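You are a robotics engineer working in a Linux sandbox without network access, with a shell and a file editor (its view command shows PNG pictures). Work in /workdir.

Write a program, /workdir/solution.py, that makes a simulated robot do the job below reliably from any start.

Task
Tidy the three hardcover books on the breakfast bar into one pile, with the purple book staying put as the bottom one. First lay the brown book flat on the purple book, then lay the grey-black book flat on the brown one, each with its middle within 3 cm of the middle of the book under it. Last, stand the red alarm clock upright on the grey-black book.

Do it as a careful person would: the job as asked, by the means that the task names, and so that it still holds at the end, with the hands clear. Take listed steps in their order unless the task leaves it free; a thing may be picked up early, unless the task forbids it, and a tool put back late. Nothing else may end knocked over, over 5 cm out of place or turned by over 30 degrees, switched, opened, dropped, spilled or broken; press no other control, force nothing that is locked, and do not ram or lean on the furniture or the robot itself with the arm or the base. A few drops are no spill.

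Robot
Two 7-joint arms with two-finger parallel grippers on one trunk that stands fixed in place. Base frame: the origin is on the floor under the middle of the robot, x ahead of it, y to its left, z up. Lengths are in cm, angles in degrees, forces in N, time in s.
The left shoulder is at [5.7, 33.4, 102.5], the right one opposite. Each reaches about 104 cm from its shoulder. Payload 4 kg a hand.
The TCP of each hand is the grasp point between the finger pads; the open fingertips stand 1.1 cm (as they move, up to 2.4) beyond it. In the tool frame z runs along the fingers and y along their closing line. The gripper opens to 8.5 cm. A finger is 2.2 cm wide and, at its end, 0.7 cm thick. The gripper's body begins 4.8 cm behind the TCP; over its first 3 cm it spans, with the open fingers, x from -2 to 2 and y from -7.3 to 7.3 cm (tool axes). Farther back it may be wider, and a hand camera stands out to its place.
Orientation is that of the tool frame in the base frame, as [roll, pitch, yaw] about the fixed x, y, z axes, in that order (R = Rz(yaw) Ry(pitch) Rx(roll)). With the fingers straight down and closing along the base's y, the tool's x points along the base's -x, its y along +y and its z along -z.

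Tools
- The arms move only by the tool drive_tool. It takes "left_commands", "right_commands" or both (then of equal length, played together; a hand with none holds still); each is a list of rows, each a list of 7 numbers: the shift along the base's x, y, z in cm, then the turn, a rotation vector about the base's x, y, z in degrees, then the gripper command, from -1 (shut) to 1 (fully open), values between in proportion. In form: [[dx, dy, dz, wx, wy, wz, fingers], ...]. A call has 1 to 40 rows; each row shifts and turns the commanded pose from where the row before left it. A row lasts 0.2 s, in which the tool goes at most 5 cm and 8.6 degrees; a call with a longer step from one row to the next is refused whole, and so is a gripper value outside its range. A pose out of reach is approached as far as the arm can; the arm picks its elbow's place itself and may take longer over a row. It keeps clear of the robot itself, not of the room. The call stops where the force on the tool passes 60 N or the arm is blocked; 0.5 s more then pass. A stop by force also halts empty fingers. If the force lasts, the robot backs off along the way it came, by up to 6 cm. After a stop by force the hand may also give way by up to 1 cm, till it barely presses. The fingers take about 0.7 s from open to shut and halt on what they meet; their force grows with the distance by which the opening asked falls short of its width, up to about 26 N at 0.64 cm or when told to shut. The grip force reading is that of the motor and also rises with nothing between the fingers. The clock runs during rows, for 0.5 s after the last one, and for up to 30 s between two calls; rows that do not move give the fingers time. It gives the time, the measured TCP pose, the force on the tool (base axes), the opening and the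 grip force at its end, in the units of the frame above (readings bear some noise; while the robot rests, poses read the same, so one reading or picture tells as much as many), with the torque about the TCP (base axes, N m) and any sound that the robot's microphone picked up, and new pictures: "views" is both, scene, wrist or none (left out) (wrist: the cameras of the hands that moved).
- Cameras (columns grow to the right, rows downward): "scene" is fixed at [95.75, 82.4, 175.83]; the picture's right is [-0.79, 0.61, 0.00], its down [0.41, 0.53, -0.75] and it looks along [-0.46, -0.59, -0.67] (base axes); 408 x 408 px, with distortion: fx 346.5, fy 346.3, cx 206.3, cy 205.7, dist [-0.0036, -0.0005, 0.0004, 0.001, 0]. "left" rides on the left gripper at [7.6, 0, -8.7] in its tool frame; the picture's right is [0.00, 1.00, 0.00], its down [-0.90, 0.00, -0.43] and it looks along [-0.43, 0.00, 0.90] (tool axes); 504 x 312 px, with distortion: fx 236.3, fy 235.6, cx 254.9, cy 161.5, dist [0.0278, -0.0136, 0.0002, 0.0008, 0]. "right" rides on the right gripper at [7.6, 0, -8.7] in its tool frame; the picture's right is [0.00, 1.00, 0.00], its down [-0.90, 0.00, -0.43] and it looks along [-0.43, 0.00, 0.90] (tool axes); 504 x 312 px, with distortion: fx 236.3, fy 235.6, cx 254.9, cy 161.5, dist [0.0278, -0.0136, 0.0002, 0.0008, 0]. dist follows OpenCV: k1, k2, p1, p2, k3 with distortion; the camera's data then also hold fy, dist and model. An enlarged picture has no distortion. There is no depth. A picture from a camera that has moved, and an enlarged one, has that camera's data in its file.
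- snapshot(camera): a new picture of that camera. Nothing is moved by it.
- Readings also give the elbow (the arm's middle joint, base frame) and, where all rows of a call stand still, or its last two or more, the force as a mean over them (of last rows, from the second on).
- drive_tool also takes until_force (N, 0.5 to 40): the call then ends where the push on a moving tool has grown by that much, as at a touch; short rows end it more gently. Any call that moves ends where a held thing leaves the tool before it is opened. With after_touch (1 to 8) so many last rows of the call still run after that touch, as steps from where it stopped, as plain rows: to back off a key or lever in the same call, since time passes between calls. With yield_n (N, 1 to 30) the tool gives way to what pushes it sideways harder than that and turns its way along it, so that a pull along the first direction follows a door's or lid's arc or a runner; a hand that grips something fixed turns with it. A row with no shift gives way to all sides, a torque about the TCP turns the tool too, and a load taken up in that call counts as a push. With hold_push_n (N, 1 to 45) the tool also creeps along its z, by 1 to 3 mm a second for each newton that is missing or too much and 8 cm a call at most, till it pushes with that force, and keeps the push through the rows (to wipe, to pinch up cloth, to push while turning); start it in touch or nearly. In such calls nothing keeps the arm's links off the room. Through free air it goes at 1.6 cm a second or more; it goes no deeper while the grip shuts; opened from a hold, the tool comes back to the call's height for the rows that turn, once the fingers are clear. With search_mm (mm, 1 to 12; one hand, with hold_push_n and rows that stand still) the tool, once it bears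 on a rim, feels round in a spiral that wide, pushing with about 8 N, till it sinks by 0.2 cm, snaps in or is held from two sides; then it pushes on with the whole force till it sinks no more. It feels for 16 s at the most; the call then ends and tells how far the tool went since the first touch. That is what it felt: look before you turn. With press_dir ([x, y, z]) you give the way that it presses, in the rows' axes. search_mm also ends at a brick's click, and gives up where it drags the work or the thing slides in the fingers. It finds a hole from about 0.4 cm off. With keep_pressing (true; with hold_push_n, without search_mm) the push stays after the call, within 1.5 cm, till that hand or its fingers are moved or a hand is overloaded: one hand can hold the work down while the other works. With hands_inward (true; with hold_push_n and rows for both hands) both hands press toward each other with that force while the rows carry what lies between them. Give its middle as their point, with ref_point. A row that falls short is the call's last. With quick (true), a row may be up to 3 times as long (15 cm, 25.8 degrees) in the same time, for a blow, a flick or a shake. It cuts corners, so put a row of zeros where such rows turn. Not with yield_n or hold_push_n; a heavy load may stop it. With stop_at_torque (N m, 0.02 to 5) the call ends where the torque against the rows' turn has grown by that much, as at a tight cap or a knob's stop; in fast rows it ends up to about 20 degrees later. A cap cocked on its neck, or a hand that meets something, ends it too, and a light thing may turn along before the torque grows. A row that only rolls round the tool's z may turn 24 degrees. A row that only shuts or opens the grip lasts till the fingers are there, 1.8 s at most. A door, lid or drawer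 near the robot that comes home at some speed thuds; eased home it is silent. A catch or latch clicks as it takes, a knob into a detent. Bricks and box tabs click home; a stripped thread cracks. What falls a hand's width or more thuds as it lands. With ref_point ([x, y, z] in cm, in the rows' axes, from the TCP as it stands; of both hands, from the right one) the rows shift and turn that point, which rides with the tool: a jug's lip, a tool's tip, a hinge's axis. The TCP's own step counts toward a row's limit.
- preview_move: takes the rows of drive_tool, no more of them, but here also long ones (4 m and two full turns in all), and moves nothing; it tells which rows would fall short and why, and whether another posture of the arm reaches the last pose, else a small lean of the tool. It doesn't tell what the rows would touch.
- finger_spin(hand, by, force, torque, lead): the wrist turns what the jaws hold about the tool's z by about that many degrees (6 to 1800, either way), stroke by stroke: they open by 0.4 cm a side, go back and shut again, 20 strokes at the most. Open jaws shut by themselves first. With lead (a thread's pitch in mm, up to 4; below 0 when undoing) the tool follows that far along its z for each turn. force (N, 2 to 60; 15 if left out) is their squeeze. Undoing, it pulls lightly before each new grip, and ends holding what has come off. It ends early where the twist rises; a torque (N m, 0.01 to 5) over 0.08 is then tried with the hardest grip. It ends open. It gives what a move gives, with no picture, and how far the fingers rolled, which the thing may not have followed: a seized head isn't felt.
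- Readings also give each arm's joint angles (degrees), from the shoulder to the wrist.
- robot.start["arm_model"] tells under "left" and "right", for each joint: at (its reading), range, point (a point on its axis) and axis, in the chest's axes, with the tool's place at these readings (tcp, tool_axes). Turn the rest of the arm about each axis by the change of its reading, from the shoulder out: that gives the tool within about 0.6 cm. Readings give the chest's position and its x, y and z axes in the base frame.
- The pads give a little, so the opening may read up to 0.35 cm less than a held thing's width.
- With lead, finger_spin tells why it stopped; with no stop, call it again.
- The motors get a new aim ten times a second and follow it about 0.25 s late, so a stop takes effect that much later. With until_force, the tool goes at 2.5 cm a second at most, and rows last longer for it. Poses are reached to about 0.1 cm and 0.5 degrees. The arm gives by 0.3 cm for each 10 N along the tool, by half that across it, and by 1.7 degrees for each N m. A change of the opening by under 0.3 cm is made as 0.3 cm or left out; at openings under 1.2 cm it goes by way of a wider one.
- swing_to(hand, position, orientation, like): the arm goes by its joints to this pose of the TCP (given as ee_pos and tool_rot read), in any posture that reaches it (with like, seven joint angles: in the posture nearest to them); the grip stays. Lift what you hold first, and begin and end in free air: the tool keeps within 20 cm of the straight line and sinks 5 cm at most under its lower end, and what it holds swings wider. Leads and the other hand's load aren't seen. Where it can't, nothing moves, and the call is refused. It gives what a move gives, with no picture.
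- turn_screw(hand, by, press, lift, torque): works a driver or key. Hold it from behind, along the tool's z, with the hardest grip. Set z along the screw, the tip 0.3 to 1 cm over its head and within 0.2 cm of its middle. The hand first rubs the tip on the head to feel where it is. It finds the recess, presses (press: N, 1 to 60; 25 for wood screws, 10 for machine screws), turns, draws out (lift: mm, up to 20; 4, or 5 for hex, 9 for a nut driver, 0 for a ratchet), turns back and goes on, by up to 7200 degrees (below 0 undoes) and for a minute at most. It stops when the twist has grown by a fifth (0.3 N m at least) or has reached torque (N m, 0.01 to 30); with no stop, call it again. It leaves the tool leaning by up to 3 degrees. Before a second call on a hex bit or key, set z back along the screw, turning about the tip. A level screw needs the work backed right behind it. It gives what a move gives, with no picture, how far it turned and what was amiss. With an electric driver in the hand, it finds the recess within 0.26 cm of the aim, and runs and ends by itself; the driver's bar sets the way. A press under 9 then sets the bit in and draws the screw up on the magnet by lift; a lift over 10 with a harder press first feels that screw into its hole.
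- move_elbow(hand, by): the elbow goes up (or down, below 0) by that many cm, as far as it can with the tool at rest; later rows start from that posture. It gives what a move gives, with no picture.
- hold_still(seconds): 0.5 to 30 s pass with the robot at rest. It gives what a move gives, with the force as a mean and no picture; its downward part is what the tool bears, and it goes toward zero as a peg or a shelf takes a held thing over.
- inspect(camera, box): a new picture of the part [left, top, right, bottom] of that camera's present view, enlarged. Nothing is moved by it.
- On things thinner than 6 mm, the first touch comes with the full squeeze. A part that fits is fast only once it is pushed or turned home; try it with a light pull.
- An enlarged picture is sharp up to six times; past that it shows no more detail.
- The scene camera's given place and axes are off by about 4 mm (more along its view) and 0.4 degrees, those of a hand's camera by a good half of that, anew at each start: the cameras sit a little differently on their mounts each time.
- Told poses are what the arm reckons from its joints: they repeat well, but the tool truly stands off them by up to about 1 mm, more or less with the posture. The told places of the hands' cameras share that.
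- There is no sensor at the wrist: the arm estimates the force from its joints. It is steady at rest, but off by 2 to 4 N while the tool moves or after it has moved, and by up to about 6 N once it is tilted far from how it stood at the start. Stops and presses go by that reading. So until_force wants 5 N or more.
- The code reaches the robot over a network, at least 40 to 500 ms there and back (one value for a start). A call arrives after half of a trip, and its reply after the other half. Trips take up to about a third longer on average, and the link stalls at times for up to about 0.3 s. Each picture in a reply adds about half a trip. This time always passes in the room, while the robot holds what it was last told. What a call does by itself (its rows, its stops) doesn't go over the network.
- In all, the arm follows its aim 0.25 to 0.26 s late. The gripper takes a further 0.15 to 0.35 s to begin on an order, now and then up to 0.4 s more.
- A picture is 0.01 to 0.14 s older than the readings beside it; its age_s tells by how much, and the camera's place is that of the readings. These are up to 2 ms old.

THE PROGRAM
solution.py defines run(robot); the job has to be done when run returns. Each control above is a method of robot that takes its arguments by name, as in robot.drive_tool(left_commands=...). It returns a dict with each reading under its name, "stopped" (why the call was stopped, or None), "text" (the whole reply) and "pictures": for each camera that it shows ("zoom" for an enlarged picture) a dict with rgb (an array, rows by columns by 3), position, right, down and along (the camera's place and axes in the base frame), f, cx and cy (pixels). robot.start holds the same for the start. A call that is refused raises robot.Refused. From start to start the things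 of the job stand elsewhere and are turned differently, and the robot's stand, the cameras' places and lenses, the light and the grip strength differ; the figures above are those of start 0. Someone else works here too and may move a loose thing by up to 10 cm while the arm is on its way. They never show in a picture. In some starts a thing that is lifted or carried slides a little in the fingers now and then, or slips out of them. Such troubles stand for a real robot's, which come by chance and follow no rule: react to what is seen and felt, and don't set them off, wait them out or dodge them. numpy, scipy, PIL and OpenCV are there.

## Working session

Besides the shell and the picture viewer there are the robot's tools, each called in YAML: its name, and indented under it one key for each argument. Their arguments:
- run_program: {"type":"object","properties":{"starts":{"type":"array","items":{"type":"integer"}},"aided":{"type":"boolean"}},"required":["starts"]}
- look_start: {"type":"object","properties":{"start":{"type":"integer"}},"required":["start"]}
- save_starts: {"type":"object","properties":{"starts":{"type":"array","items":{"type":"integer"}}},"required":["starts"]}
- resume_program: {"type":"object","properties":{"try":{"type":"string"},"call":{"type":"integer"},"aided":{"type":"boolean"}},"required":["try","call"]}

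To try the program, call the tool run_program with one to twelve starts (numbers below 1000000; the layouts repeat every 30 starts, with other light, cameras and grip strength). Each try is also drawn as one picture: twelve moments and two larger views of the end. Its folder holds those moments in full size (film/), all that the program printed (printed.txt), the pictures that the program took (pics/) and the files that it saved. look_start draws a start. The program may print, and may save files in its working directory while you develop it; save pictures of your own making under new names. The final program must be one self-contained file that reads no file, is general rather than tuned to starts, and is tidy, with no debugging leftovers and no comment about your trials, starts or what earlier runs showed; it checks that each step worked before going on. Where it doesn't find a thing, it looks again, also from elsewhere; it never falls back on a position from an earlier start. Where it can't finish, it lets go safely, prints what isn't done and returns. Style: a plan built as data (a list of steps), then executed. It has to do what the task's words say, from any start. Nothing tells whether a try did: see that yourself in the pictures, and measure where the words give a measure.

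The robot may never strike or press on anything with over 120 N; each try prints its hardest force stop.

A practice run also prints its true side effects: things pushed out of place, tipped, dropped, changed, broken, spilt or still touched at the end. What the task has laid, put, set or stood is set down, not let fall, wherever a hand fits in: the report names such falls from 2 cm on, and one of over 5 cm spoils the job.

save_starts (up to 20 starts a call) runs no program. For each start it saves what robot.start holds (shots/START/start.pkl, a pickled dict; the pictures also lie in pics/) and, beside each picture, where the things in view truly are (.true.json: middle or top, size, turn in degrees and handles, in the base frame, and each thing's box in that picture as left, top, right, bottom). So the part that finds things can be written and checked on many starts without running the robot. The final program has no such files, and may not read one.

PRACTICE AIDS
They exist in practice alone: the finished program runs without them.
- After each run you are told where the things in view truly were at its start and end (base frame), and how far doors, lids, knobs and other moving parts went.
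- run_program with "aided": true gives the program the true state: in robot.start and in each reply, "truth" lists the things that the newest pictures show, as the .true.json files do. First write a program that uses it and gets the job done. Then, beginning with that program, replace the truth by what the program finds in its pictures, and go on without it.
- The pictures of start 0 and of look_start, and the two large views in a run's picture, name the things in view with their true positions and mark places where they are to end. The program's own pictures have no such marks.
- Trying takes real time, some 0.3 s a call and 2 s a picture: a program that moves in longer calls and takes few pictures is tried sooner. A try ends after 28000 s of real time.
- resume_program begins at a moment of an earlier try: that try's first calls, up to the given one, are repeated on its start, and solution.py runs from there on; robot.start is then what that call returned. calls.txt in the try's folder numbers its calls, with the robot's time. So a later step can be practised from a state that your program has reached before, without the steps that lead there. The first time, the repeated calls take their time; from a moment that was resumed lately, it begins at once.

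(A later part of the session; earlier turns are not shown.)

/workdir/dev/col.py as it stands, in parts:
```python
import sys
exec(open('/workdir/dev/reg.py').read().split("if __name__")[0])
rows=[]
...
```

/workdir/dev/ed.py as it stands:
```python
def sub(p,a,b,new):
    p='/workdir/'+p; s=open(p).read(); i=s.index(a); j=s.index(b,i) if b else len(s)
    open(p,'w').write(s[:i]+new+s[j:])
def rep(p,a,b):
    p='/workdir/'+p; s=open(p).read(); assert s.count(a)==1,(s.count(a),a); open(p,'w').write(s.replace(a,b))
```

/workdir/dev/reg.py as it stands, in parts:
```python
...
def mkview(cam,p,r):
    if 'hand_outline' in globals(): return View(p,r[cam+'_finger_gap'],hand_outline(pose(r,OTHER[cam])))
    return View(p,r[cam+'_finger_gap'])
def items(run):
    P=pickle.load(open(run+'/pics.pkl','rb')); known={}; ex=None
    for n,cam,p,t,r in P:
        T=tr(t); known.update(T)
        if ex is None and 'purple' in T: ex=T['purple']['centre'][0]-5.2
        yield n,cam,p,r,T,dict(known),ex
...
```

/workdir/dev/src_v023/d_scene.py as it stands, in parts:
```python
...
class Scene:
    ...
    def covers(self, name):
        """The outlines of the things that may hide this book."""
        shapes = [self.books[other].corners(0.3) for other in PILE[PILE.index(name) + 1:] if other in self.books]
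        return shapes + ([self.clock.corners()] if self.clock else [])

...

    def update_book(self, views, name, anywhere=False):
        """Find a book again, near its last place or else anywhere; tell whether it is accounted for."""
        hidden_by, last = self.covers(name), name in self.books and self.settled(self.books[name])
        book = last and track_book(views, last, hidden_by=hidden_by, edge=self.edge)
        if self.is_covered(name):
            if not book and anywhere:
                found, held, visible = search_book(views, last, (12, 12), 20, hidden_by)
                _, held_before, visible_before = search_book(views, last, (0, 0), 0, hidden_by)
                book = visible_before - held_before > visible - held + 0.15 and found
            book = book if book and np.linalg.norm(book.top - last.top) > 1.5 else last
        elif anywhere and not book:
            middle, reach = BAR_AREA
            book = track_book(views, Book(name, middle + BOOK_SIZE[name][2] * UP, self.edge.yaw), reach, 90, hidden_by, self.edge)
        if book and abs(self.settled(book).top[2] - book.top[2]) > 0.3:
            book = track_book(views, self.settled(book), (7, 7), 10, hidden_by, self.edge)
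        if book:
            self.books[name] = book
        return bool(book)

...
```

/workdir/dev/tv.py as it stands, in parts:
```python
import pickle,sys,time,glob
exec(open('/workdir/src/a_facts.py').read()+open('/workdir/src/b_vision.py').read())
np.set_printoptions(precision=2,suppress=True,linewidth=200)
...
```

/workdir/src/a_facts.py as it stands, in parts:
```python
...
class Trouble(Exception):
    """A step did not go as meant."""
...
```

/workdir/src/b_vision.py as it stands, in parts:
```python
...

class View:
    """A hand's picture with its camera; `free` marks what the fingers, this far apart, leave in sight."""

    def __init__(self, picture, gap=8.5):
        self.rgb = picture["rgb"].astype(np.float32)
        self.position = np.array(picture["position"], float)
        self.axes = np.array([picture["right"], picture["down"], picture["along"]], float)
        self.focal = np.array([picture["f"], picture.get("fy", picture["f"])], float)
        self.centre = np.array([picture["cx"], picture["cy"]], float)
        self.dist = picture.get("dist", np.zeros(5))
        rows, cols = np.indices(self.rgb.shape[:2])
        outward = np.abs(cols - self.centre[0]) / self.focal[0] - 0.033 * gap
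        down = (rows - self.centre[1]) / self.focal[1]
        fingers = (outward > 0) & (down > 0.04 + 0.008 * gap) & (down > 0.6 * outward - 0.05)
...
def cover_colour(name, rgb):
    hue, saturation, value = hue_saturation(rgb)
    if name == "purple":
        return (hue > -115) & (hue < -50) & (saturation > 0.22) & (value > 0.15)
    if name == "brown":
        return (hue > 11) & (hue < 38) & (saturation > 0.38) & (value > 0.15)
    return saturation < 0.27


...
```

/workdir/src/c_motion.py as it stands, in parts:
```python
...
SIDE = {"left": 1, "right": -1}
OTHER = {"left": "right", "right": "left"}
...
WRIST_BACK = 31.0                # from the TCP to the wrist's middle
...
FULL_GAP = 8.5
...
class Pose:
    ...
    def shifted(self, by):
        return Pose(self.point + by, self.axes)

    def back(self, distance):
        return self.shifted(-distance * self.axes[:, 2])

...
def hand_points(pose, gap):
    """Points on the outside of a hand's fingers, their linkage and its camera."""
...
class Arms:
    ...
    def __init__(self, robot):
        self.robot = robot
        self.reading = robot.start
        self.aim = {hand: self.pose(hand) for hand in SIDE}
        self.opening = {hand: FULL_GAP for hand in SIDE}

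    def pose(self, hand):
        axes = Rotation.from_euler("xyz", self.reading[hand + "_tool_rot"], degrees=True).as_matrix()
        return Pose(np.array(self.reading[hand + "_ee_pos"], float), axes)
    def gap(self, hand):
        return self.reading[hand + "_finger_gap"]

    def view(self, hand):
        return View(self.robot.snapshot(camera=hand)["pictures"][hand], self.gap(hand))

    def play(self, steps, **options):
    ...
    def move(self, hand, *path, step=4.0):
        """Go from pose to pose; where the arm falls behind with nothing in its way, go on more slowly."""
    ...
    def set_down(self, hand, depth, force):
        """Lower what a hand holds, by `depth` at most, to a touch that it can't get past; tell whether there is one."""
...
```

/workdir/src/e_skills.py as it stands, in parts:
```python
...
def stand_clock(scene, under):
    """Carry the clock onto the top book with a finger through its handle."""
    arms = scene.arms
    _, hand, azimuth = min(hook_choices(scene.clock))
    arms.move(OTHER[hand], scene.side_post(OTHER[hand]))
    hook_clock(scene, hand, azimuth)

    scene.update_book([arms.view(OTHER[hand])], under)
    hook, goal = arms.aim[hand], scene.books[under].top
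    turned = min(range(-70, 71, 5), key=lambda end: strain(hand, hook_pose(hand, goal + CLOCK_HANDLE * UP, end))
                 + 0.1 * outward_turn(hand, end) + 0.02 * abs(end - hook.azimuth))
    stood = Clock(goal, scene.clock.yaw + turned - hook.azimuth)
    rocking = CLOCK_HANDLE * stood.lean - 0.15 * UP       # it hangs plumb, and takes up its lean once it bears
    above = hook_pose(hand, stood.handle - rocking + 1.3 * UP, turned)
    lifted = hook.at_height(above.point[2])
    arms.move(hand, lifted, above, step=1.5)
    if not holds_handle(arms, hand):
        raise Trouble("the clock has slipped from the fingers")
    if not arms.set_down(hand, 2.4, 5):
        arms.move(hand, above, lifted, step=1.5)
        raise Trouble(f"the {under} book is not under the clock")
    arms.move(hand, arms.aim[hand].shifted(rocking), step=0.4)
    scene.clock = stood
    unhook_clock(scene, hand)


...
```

View /tmp/m.png

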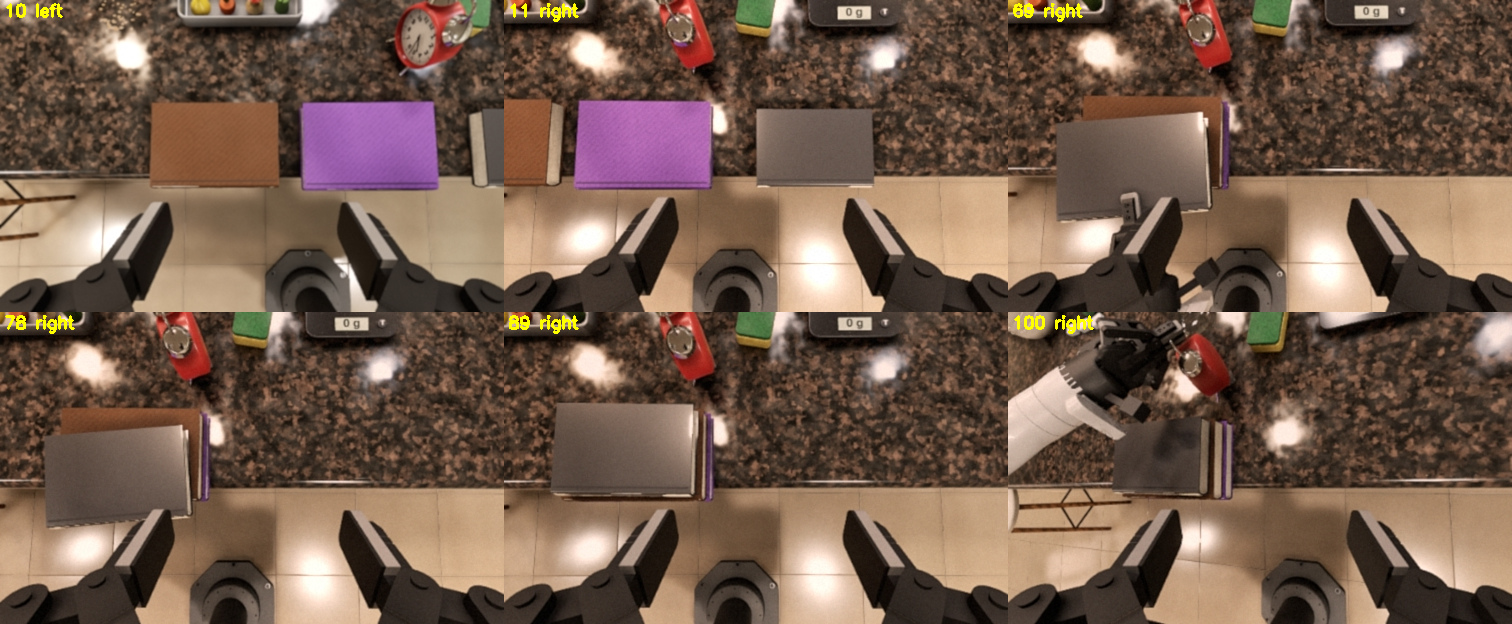

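```bash
cd /workdir; timeout 500 python3 dev/reg2.py '023_start1[3-8]' '026_*' | tail -12
cat > /tmp/e3.py <<'E'
exec(open('dev/ed.py').read())
rep('src/b_vision.py','''class View:
    """A hand's picture with its camera; `free` marks what the fingers, this far apart, leave in sight."""

    def __init__(self, picture, gap=8.5):
        self.rgb = picture["rgb"].astype(np.float32)
''','''def white_balance(picture):
    """The gains that take a camera's colour cast out, from the open hand's own black linkage in its picture."""
    black = np.median(picture["rgb"][265:305, np.r_[75:125, 385:435]], (0, 1)) + 1.0
    return ((black.mean() / black) ** 0.75).astype(np.float32)


class View:
    """A hand's picture with its camera; `free` marks what the fingers, this far apart, leave in sight."""

    def __init__(self, picture, gap, gains):
        self.rgb = picture["rgb"] * gains
''')
rep('src/c_motion.py','''        return View(self.robot.snapshot(camera=hand)["pictures"][hand], self.gap(hand))
''','''        picture = self.robot.snapshot(camera=hand)["pictures"][hand]
        return View(picture, self.gap(hand), self.gains.setdefault(hand, white_balance(picture)))

    def outlines(self, hand):
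        """The corners of boxes round a hand, its wrist and its forearm."""
        pose, cube = self.pose(hand), np.array(list(np.ndindex(2, 2, 2))) * 11.0 - 5.5
        palm, wrist = pose.back(12).point, pose.back(WRIST_BACK).point
        return [np.vstack([hand_points(pose, self.gap(hand)), palm + cube]), np.vstack([palm + cube, wrist + cube]),
                np.vstack([wrist + cube, self.reading[hand + "_elbow"] + cube])]
''')
rep('src/c_motion.py','''        self.opening = {hand: FULL_GAP for hand in SIDE}

    def pose''','''        self.opening = {hand: FULL_GAP for hand in SIDE}
        self.gains = {}

    def pose''')
rep('dev/reg.py','''    if 'hand_outline' in globals(): return View(p,r[cam+'_finger_gap'],hand_outline(pose(r,OTHER[cam])))
    return View(p,r[cam+'_finger_gap'])''','''    return View(p,r[cam+'_finger_gap'],p['gains'])''')
rep('dev/reg.py','''known={}; ex=None
    for n,cam,p,t,r in P:
''','''known={}; ex=None; G={}
    for n,cam,p,t,r in P:
        p['gains']=G.setdefault(cam,white_balance(p))
''')
E
python3 /tmp/e3.py; python3 dev/col.py | cut -c1-90; timeout 280 python3 dev/reg.py '023_start1[3-8]' '026_*' 2>&1 | tail -12; python3 dev/unseen.py
```

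```text
clock 93 unseen 0 wrong 0 median 0.25
upright match [0.67 0.67 0.73 0.81] time [0.6 2.1]
/023_start18 111 clock 0 False 38
/023_start18 117 clock 0 False 41
/023_start18 120 clock 0 False 36
/023_start18 126 clock 0 False 40
/023_start18 129 clock 0 False 36
/023_start18 135 clock 0 False 39
/023_start18 138 clock 0 False 35
/023_start18 144 clock 0 False 39
/023_start18 147 clock 0 False 35
/023_start18 153 clock 0 False 38
grey-black /020_start5 r 94 [91. 92. 91.] [0.01 0.01 0.02] 80.0 [47.48 47.04 46.49] [89. 7
grey-black 020_start10 r 59 [100.  99. 100.] [0.01 0.01 0.02] -40.0 [55.59 54.   53.36] [9
grey-black /020_start5 r 8 [85. 85. 85.] [0.01 0.01 0.03] 61.0 [41.54 41.93 41.54] [84. 74
grey-black 020_start10 r 10 [114. 113. 114.] [0.01 0.02 0.03] -31.0 [61.44 60.   59.52] [1
grey-black 023_start13 r 8 [82. 80. 80.] [0.02 0.03 0.05] 17.0 [47.68 45.1  41.74] [82. 70
grey-black /020_start4 r 8 [77. 75. 78.] [0.02 0.03 0.06] -87.0 [39.65 39.   38.38] [77. 6
grey-black 023_start17 l 77 [98. 96. 99.] [0.03 0.04 0.05] -84.0 [65.38 62.44 62.06] [104.
grey-black 026_start16 l 71 [87. 86. 89.] [0.02 0.04 0.05] -116.0 [48.77 47.24 45.85] [102
grey-black 026_start16 r 8 [83. 81. 83.] [0.03 0.04 0.05] -49.0 [35.46 33.   32.34] [83. 6
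grey-black /020_start4 r 59 [83. 82. 85.] [0.02 0.04 0.06] -92.0 [45.75 45.   45.26] [83. 
grey-black 026_start16 r 123 [79. 76. 78.] [0.03 0.04 0.05] -37.0 [34.55 32.   31.22] [75.
grey-black 023_start15 l 98 [102. 101. 105.] [0.03 0.04 0.06] -103.0 [67.58 66.   66.41] [
grey-black /020_start4 l 67 [72. 71. 75.] [0.03 0.05 0.07] -105.0 [40.02 39.76 39.21] [82.
hue range -130.0 80.0
brown 026_start35 l 7 [159. 116.  84.] [0.45 0.48 0.49] 25.0 [67.66 65.24 62.84] [124. 107
brown 023_start35 l 7 [159. 115.  83.] [0.45 0.48 0.5 ] 25.0 [67.66 65.24 62.84] [123. 107
brown 023_start35 l 25 [159. 115.  83.] [0.46 0.48 0.5 ] 25.0 [67.66 65.24 62.84] [127. 11
brown 020_start10 l 9 [151. 108.  78.] [0.46 0.48 0.51] 24.0 [68.33 67.21 66.42] [116. 101
brown 023_start16 l 46 [105.  72.  50.] [0.5  0.52 0.55] 24.0 [37.73 36.19 34.93] [81. 68.
brown 023_start16 r 60 [112.  77.  53.] [0.5  0.52 0.54] 24.0 [35.98 34.23 33.68] [82. 69.
brown 023_start34 l 7 [97. 67. 46.] [0.5  0.53 0.55] 24.0 [40.55 38.51 38.87] [78. 66. 66.
brown 023_start34 l 25 [93. 64. 44.] [0.5  0.53 0.55] 25.0 [38.71 37.5  36.71] [75. 63. 63
brown 023_start18 r 40 [100.  68.  47.] [0.51 0.53 0.55] 24.0 [47.58 45.   44.34] [71. 61.
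brown /020_start5 r 72 [92. 64. 43.] [0.5  0.53 0.55] 26.0 [38.58 37.84 37.59] [76. 67. 62
brown 026_start16 r 96 [112.  76.  52.] [0.51 0.53 0.55] 23.0 [35.46 34.   32.34] [83. 69.
brown 023_start34 r 39 [101.  69.  46.] [0.52 0.54 0.56] 25.0 [38.78 37.73 36.41] [71. 61.
brown 023_start13 r 39 [110.  75.  50.] [0.52 0.55 0.57] 25.0 [50.33 48.17 45.12] [84. 73.
hue range 23.0 26.0
purple 020_start10 r 10 [184. 129. 226.] [0.42 0.43 0.45] -86.0 [61.44 60.   59.52] [111. 
purple 020_start10 l 9 [185. 132. 233.] [0.42 0.43 0.45] -88.0 [68.33 67.21 66.42] [116. 1
purple 023_start15 r 8 [160. 108. 192.] [0.42 0.44 0.46] -83.0 [60.37 58.45 57.11] [101.  
purple 023_start35 r 8 [167. 117. 209.] [0.4  0.44 0.46] -88.0 [58.13 56.49 54.22] [108.  
purple /023_start2 l 7 [136.  92. 181.] [0.48 0.49 0.52] -90.0 [43.   42.34 40.56] [91. 75
purple 023_start18 l 7 [141.  94. 189.] [0.49 0.5  0.52] -90.0 [52.85 52.   50.06] [99. 86
purple /020_start4 l 7 [128.  84. 169.] [0.49 0.51 0.52] -89.0 [39.04 38.76 38.18] [84. 71
purple 026_start16 l 7 [143.  97. 196.] [0.5  0.51 0.52] -92.0 [41.41 40.21 38.21] [85. 72
purple 023_start16 l 7 [143.  97. 196.] [0.5  0.51 0.52] -92.0 [41.41 39.2  38.21] [85. 72
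purple 023_start34 r 8 [135.  88. 179.] [0.5  0.51 0.52] -89.0 [40.68 39.77 38.49] [77. 65
purple 023_start16 r 8 [141.  93. 193.] [0.51 0.52 0.52] -91.0 [35.08 34.23 32.55] [83. 69
purple 026_start16 r 8 [142.  92. 190.] [0.51 0.52 0.53] -90.0 [35.46 33.   32.34] [83. 68
purple 023_start34 l 7 [124.  82. 173.] [0.51 0.52 0.54] -92.0 [40.55 38.51 38.87] [78. 66
hue range -92.0 -83.0
023_start14 14 left grey-black [524. 148.] [0.51  nan 2.39 0.51]
023_start14 16 left grey-black [524. 148.] [0.5   nan 2.37 0.51]
023_start14 42 left grey-black [526. 147.] [0.52 2.39 0.52 0.52]
023_start15 4 left grey-black [535. 148.] [2.28  nan  nan 2.29]
023_start16 141 left grey-black [364. 148.] [ nan  nan 7.79  nan]
023_start17 25 left grey-black [526. 148.] [0.35 0.35 0.35 2.23]
023_start18 14 left grey-black [525. 148.] [0.75 2.64 0.75  nan]
023_start18 16 left grey-black [525. 148.] [0.74 2.63 0.75  nan]
023_start18 21 left grey-black [525. 148.] [0.75 2.62 0.74  nan]
023_start18 26 left grey-black [525. 148.] [0.75 2.63 0.74  nan]
026_start16 173 left grey-black [365. 148.] [  nan   nan   nan 19.91]
56 s
023_13:100:g(145,145;1) 023_15:113:g(75,244;4) 023_15:135:g(144,148;3) 023_16:141:g(364,148;3) 023_17:100:g(143,144;4) 023_18:114:g(466,183;4) 026_16:173:g(365,148;3)
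```

```bash
cd /workdir; timeout 560 python3 dev/reg2.py '023_start1[3-8]' '026_*' | tail -12
```

```text
clock 93 unseen 0 wrong 0 median 0.27
upright match [0.65 0.66 0.73 0.81] time [0.5 1.8]
/023_start18 111 clock 0 False 38
/023_start18 117 clock 0 False 41
/023_start18 120 clock 0 False 36
/023_start18 126 clock 0 False 40
/023_start18 129 clock 0 False 36
/023_start18 135 clock 0 False 39
/023_start18 138 clock 0 False 35
/023_start18 144 clock 0 False 39
/023_start18 147 clock 0 False 35
/023_start18 153 clock 0 False 38
```

```bash
cd /workdir; cat > /tmp/e3.py <<'E'
exec(open('dev/ed.py').read())
rep('src/b_vision.py','return saturation < 0.27','return saturation < 0.18')
rep('src/d_scene.py','''    def update_book(self, views, name, anywhere=False):
        """Find a book again, near its last place or else anywhere; tell whether it is accounted for."""
        hidden_by, last = self.covers(name), name''','''    def update_book(self, views, name, anywhere=False, behind=()):
        """Find a book again, near its last place or else anywhere; tell whether it is accounted for."""
        hidden_by, last = [*self.covers(name), *behind], name''')
rep('src/e_skills.py','''    scene.update_book([arms.view(OTHER[hand])], under)
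    hook, goal =''','''    hook, goal =''')
rep('src/e_skills.py','''    if not arms.set_down(hand, 2.4, 5):
        arms.move(hand, above, lifted, step=1.5)
        raise Trouble(f"the {under} book is not under the clock")
    arms.move(hand, arms.aim[hand].shifted(rocking), step=0.4)
    scene.clock = stood
''','''    taken, scene.clock = scene.clock, stood
    scene.update_book([arms.view(OTHER[hand])], under, behind=arms.outlines(hand))
    if np.linalg.norm(scene.books[under].top - goal) > 2.0 or not arms.set_down(hand, 2.4, 5):
        scene.clock = taken
        arms.move(hand, above, lifted, step=1.5)
        raise Trouble(f"the {under} book is not under the clock")
    arms.move(hand, arms.aim[hand].shifted(rocking), step=0.4)
''')
E
python3 /tmp/e3.py; timeout 280 python3 dev/reg.py '023_start1[3-8]' '026_*' 2>&1 | head -4; python3 dev/unseen.py; sh dev/build.sh
```

```text
purple 77 unseen [0 0 0 0] wrong [0 0 0 0] median 0.34
brown 162 unseen [2 2 2 2] wrong [0 0 0 0] median 0.27
grey-black 172 unseen [16 21 22 22] wrong [1 5 2 3] median 0.37
023_start14 14 left grey-black [524. 148.] [0.51  nan 2.39 0.51]
023_13:100:g(145,145;1) 023_15:113:g(75,244;4) 023_15:135:g(144,148;4) 023_16:141:g(364,148;4) 023_17:100:g(143,144;4) 023_18:114:g(466,183;4) 026_16:173:g(365,148;2)
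1239 solution.py
```

run_program:
  starts: [30,19,18,31,33,37,38,39,40,41,42,43]
  aided: true

```text
start 30: the program ran to its end; ended at 230 s after 140 calls; force stops 0; side effects: none; picture: runs/027_start30/film.png
truly, at the start (base frame, cm): book middle [71.8, 34.5, 93.2], turned -46.0 degrees; book middle [71.5, 7.6, 93.0], turned 0.0 degrees; book middle [71.0, -22.0, 93.1], turned 0.0 degrees; alarm clock middle [87.0, 17.7, 99.1], turned 49.0 degrees
truly, at the end (base frame, cm): book middle [71.6, 7.7, 96.1], turned -2.0 degrees; book middle [71.5, 7.6, 93.0], turned -1.0 degrees; book middle [72.1, 7.6, 99.4], turned -4.0 degrees; alarm clock middle [72.8, 8.1, 108.6], turned 52.0 degrees
truly, parts that move: kitchen scale tare button slides from 0 (shut) to 2 (open) mm: -0 at the start, -0 to -0 on the way, -0 at the end
Trouble: the brown book has been moved
Done: the books are piled and the clock stands on them.

start 19: the program ran to its end; ended at 313 s after 146 calls; force stops 0; side effects: none; picture: runs/027_start19/film.png
truly, at the start (base frame, cm): book middle [71.8, 34.5, 93.2], turned -46.0 degrees; book middle [71.5, 7.6, 93.0], turned 0.0 degrees; book middle [71.0, -22.0, 93.1], turned 0.0 degrees; alarm clock middle [88.8, -1.6, 99.1], turned 165.0 degrees
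truly, at the end (base frame, cm): book middle [72.0, 7.3, 96.1], turned 2.0 degrees; book middle [71.5, 7.6, 93.0], turned 2.0 degrees; book middle [71.8, 7.3, 99.4], turned 2.0 degrees; alarm clock middle [71.7, 7.4, 108.6], turned 134.0 degrees
truly, parts that move: kitchen scale tare button slides from 0 (shut) to 2 (open) mm: -0 at the start, -0 to -0 on the way, -0 at the end; kitchen faucet tap lever turns from 0 (shut) to 40 (open) degrees: -0 at the start, -0 to -0 on the way, -0 at the end; kitchen faucet spout turns from 0 (shut) to 60 (open) degrees: 40 at the start, 40 to 40 on the way, 40 at the end
Done: the books are piled and the clock stands on them.

start 18: the program ran to its end; ended at 183 s after 118 calls; force stops 0; side effects: none; picture: runs/027_start18/film.png
truly, at the start (base frame, cm): book middle [66.8, 34.5, 93.2], turned -46.0 degrees; book middle [66.5, 7.6, 93.0], turned 0.0 degrees; book middle [66.0, -22.0, 93.1], turned 0.0 degrees; alarm clock middle [81.4, 16.8, 99.1], turned -137.0 degrees
truly, at the end (base frame, cm): book middle [66.5, 7.8, 96.1], turned 3.0 degrees; book middle [66.5, 7.6, 93.0], turned 0.0 degrees; book middle [66.6, 7.2, 99.4], turned 2.0 degrees; alarm clock middle [66.9, 7.6, 108.6], turned -140.0 degrees
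truly, parts that move: kitchen scale tare button slides from 0 (shut) to 2 (open) mm: -0 at the start, -0 to -0 on the way, -0 at the end
Done: the books are piled and the clock stands on them.

start 31: the program ran to its end; ended at 197 s after 118 calls; force stops 0; side effects: none; picture: runs/027_start31/film.png
truly, at the start (base frame, cm): book middle [66.8, 29.5, 93.2], turned -46.0 degrees; book middle [66.5, 2.6, 93.0], turned 0.0 degrees; book middle [66.0, -27.0, 93.1], turned 0.0 degrees; alarm clock middle [85.5, 11.0, 99.1], turned 89.0 degrees
truly, at the end (base frame, cm): book middle [66.7, 2.0, 96.1], turned 2.0 degrees; book middle [66.5, 2.6, 93.0], turned 2.0 degrees; book middle [67.2, 2.4, 99.4], turned 2.0 degrees; alarm clock middle [68.6, 2.3, 108.6], turned 92.0 degrees
truly, parts that move: kitchen scale tare button slides from 0 (shut) to 2 (open) mm: -0 at the start, -0 to -0 on the way, -0 at the end
Done: the books are piled and the clock stands on them.

start 33: the program ran to its end; ended at 257 s after 141 calls; force stops 0; side effects: none; picture: runs/027_start33/film.png
truly, at the start (base frame, cm): book middle [66.8, 34.5, 93.2], turned -46.0 degrees; book middle [66.5, 7.6, 93.0], turned 0.0 degrees; book middle [66.0, -22.0, 93.1], turned 0.0 degrees; alarm clock middle [84.2, 12.9, 99.1], turned 61.0 degrees
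truly, at the end (base frame, cm): book middle [66.5, 7.7, 96.1], turned 5.0 degrees; book middle [66.5, 7.6, 93.0], turned 1.0 degrees; book middle [66.6, 7.1, 99.4], turned 6.0 degrees; alarm clock middle [67.6, 6.8, 108.6], turned 59.0 degrees
truly, parts that move: kitchen scale tare button slides from 0 (shut) to 2 (open) mm: -0 at the start, -0 to -0 on the way, -0 at the end; kitchen faucet tap lever turns from 0 (shut) to 40 (open) degrees: -0 at the start, -0 to -0 on the way, -0 at the end
Trouble: the grey-black book has been moved
Done: the books are piled and the clock stands on them.

start 37: the program ran to its end; ended at 258 s after 151 calls; force stops 0; side effects: none; picture: runs/027_start37/film.png
truly, at the start (base frame, cm): book middle [61.8, 29.5, 93.2], turned -46.0 degrees; book middle [61.5, 2.6, 93.0], turned 0.0 degrees; book middle [61.0, -27.0, 93.1], turned 0.0 degrees; alarm clock middle [77.6, 23.9, 99.1], turned 26.0 degrees
truly, at the end (base frame, cm): book middle [61.3, 2.6, 96.1], turned 1.0 degrees; book middle [61.5, 2.6, 93.0], turned 0.0 degrees; book middle [61.3, 2.4, 99.4], turned 1.0 degrees; alarm clock middle [61.3, 2.2, 108.6], turned 27.0 degrees
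truly, parts that move: kitchen scale tare button slides from 0 (shut) to 2 (open) mm: -0 at the start, -0 to -0 on the way, -0 at the end
Trouble: the grey-black book has slipped in the fingers
Trouble: the fingers missed the grey-black book
Done: the books are piled and the clock stands on them.

start 38: the program ran to its end; ended at 251 s after 132 calls; force stops 0; side effects: none; picture: runs/027_start38/film.png
truly, at the start (base frame, cm): book middle [71.8, 24.5, 93.2], turned -46.0 degrees; book middle [71.5, -2.4, 93.0], turned 0.0 degrees; book middle [71.0, -32.0, 93.1], turned 0.0 degrees; alarm clock middle [90.4, -10.4, 99.1], turned -21.0 degrees
truly, at the end (base frame, cm): book middle [71.7, -3.0, 96.1], turned 5.0 degrees; book middle [71.5, -2.4, 93.0], turned 3.0 degrees; book middle [71.6, -3.3, 99.4], turned 4.0 degrees; alarm clock middle [71.7, -3.0, 108.6], turned -44.0 degrees
truly, parts that move: kitchen scale tare button slides from 0 (shut) to 2 (open) mm: -0 at the start, -0 to -0 on the way, -0 at the end; kitchen faucet tap lever turns from 0 (shut) to 40 (open) degrees: -0 at the start, -0 to -0 on the way, -0 at the end; kitchen faucet spout turns from 0 (shut) to 60 (open) degrees: 40 at the start, 40 to 40 on the way, 40 at the end
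Done: the books are piled and the clock stands on them.

start 39: the program ran to its end; ended at 270 s after 129 calls; force stops 0; side effects: none; picture: runs/027_start39/film.png
truly, at the start (base frame, cm): book middle [71.8, 34.5, 93.2], turned -46.0 degrees; book middle [71.5, 7.6, 93.0], turned 0.0 degrees; book middle [71.0, -22.0, 93.1], turned 0.0 degrees; alarm clock middle [86.3, 1.8, 99.1], turned -31.0 degrees
truly, at the end (base frame, cm): book middle [71.9, 7.2, 96.1], turned -1.0 degrees; book middle [71.5, 7.6, 93.0], turned 1.0 degrees; book middle [72.2, 7.3, 99.4], turned -3.0 degrees; alarm clock middle [72.1, 7.9, 108.6], turned -34.0 degrees
truly, parts that move: kitchen scale tare button slides from 0 (shut) to 2 (open) mm: -0 at the start, -0 to -0 on the way, -0 at the end; kitchen faucet tap lever turns from 0 (shut) to 40 (open) degrees: -0 at the start, -0 to -0 on the way, -0 at the end
Done: the books are piled and the clock stands on them.

start 40: the program ran to its end; ended at 181 s after 115 calls; force stops 0; side effects: none; picture: runs/027_start40/film.png
truly, at the start (base frame, cm): book middle [66.8, 29.5, 93.2], turned -46.0 degrees; book middle [66.5, 2.6, 93.0], turned 0.0 degrees; book middle [66.0, -27.0, 93.1], turned 0.0 degrees; alarm clock middle [80.0, -21.9, 99.1], turned 61.0 degrees
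truly, at the end (base frame, cm): book middle [66.4, 2.3, 96.1], turned 3.0 degrees; book middle [66.5, 2.6, 93.0], turned 2.0 degrees; book middle [66.5, 2.2, 99.4], turned 3.0 degrees; alarm clock middle [66.3, 1.8, 108.6], turned 63.0 degrees
truly, parts that move: kitchen scale tare button slides from 0 (shut) to 2 (open) mm: -0 at the start, -0 to -0 on the way, -0 at the end; kitchen faucet tap lever turns from 0 (shut) to 40 (open) degrees: -0 at the start, -0 to -0 on the way, -0 at the end
Done: the books are piled and the clock stands on them.

start 41: the program ran to its end; ended at 314 s after 185 calls; force stops 0; side effects: none; picture: runs/027_start41/film.png
truly, at the start (base frame, cm): book middle [66.8, 24.5, 93.2], turned -46.0 degrees; book middle [66.5, -2.4, 93.0], turned 0.0 degrees; book middle [66.0, -32.0, 93.1], turned 0.0 degrees; alarm clock middle [80.3, -18.4, 99.1], turned -65.0 degrees
truly, at the end (base frame, cm): book middle [66.6, -2.5, 96.1], turned 3.0 degrees; book middle [66.5, -2.4, 93.0], turned 1.0 degrees; book middle [66.5, -2.9, 99.4], turned 2.0 degrees; alarm clock middle [66.6, -2.7, 108.6], turned -67.0 degrees
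truly, parts that move: kitchen scale tare button slides from 0 (shut) to 2 (open) mm: -0 at the start, -0 to -0 on the way, -0 at the end; kitchen faucet tap lever turns from 0 (shut) to 40 (open) degrees: -0 at the start, -0 to -0 on the way, -0 at the end
Trouble: the brown book has slipped in the fingers
Trouble: the brown book has been moved
Trouble: the grey-black book has slipped in the fingers
Done: the books are piled and the clock stands on them.

start 42: the program ran to its end; ended at 222 s after 137 calls; force stops 0; side effects: none; picture: runs/027_start42/film.png
truly, at the start (base frame, cm): book middle [61.8, 29.5, 93.2], turned -46.0 degrees; book middle [61.5, 2.6, 93.0], turned 0.0 degrees; book middle [61.0, -27.0, 93.1], turned 0.0 degrees; alarm clock middle [76.1, 14.6, 99.1], turned -151.0 degrees
truly, at the end (base frame, cm): book middle [61.4, 2.4, 96.1], turned 3.0 degrees; book middle [61.5, 2.6, 93.0], turned 2.0 degrees; book middle [61.8, 2.2, 99.4], turned 4.0 degrees; alarm clock middle [62.1, 2.2, 108.6], turned -149.0 degrees
truly, parts that move: kitchen scale tare button slides from 0 (shut) to 2 (open) mm: -0 at the start, -0 to -0 on the way, -0 at the end
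Trouble: the brown book has been moved
Done: the books are piled and the clock stands on them.

start 43: the program ran to its end; ended at 288 s after 157 calls; force stops 0; side effects: none; picture: runs/027_start43/film.png
truly, at the start (base frame, cm): book middle [66.8, 34.5, 93.2], turned -46.0 degrees; book middle [66.5, 7.6, 93.0], turned 0.0 degrees; book middle [66.0, -22.0, 93.1], turned 0.0 degrees; alarm clock middle [84.4, -0.8, 99.1], turned -162.0 degrees
truly, at the end (base frame, cm): book middle [66.7, 7.4, 96.1], turned 4.0 degrees; book middle [66.5, 7.6, 93.0], turned 2.0 degrees; book middle [66.6, 7.0, 99.4], turned 4.0 degrees; alarm clock middle [66.7, 7.2, 108.6], turned -138.0 degrees
truly, parts that move: kitchen scale tare button slides from 0 (shut) to 2 (open) mm: -0 at the start, -0 to -0 on the way, -0 at the end; kitchen faucet tap lever turns from 0 (shut) to 40 (open) degrees: -0 at the start, -0 to -0 on the way, -0 at the end; kitchen faucet spout turns from 0 (shut) to 60 (open) degrees: 40 at the start, 40 to 40 on the way, 40 at the end
Trouble: the brown book has slipped in the fingers
Done: the books are piled and the clock stands on them.
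```

```bash
cd /workdir; ls; ls dev src; wc -l src/*.py; cat dev/build.sh
```

```text
__pycache__
dev
pics
runs
shots
solution.py
src
start0
dev:
build.sh
cam.py
col.py
e1.py
ed.py
ev.py
head.py
inhand.py
kin.py
lg.sh
mont.py
pk.py
reg.py
reg2.py
sim1.py
src_v020
src_v023
t1.py
tc.py
tq.py
tv.py
unseen.py
x1.py
x2.py
x3.py
x4.py
z_log.py

src:
a_facts.py
b_vision.py
c_motion.py
d_scene.py
e_skills.py
f_plan.py
  122 src/a_facts.py
  273 src/b_vision.py
  203 src/c_motion.py
  134 src/d_scene.py
  399 src/e_skills.py
   47 src/f_plan.py
 1178 total
#!/bin/sh
cd /workdir
if [ "$1" = final ]; then cat src/*.py > solution.py; else cat src/*.py dev/z_log.py > solution.py; fi
python3 -m py_compile solution.py && wc -l solution.py
```

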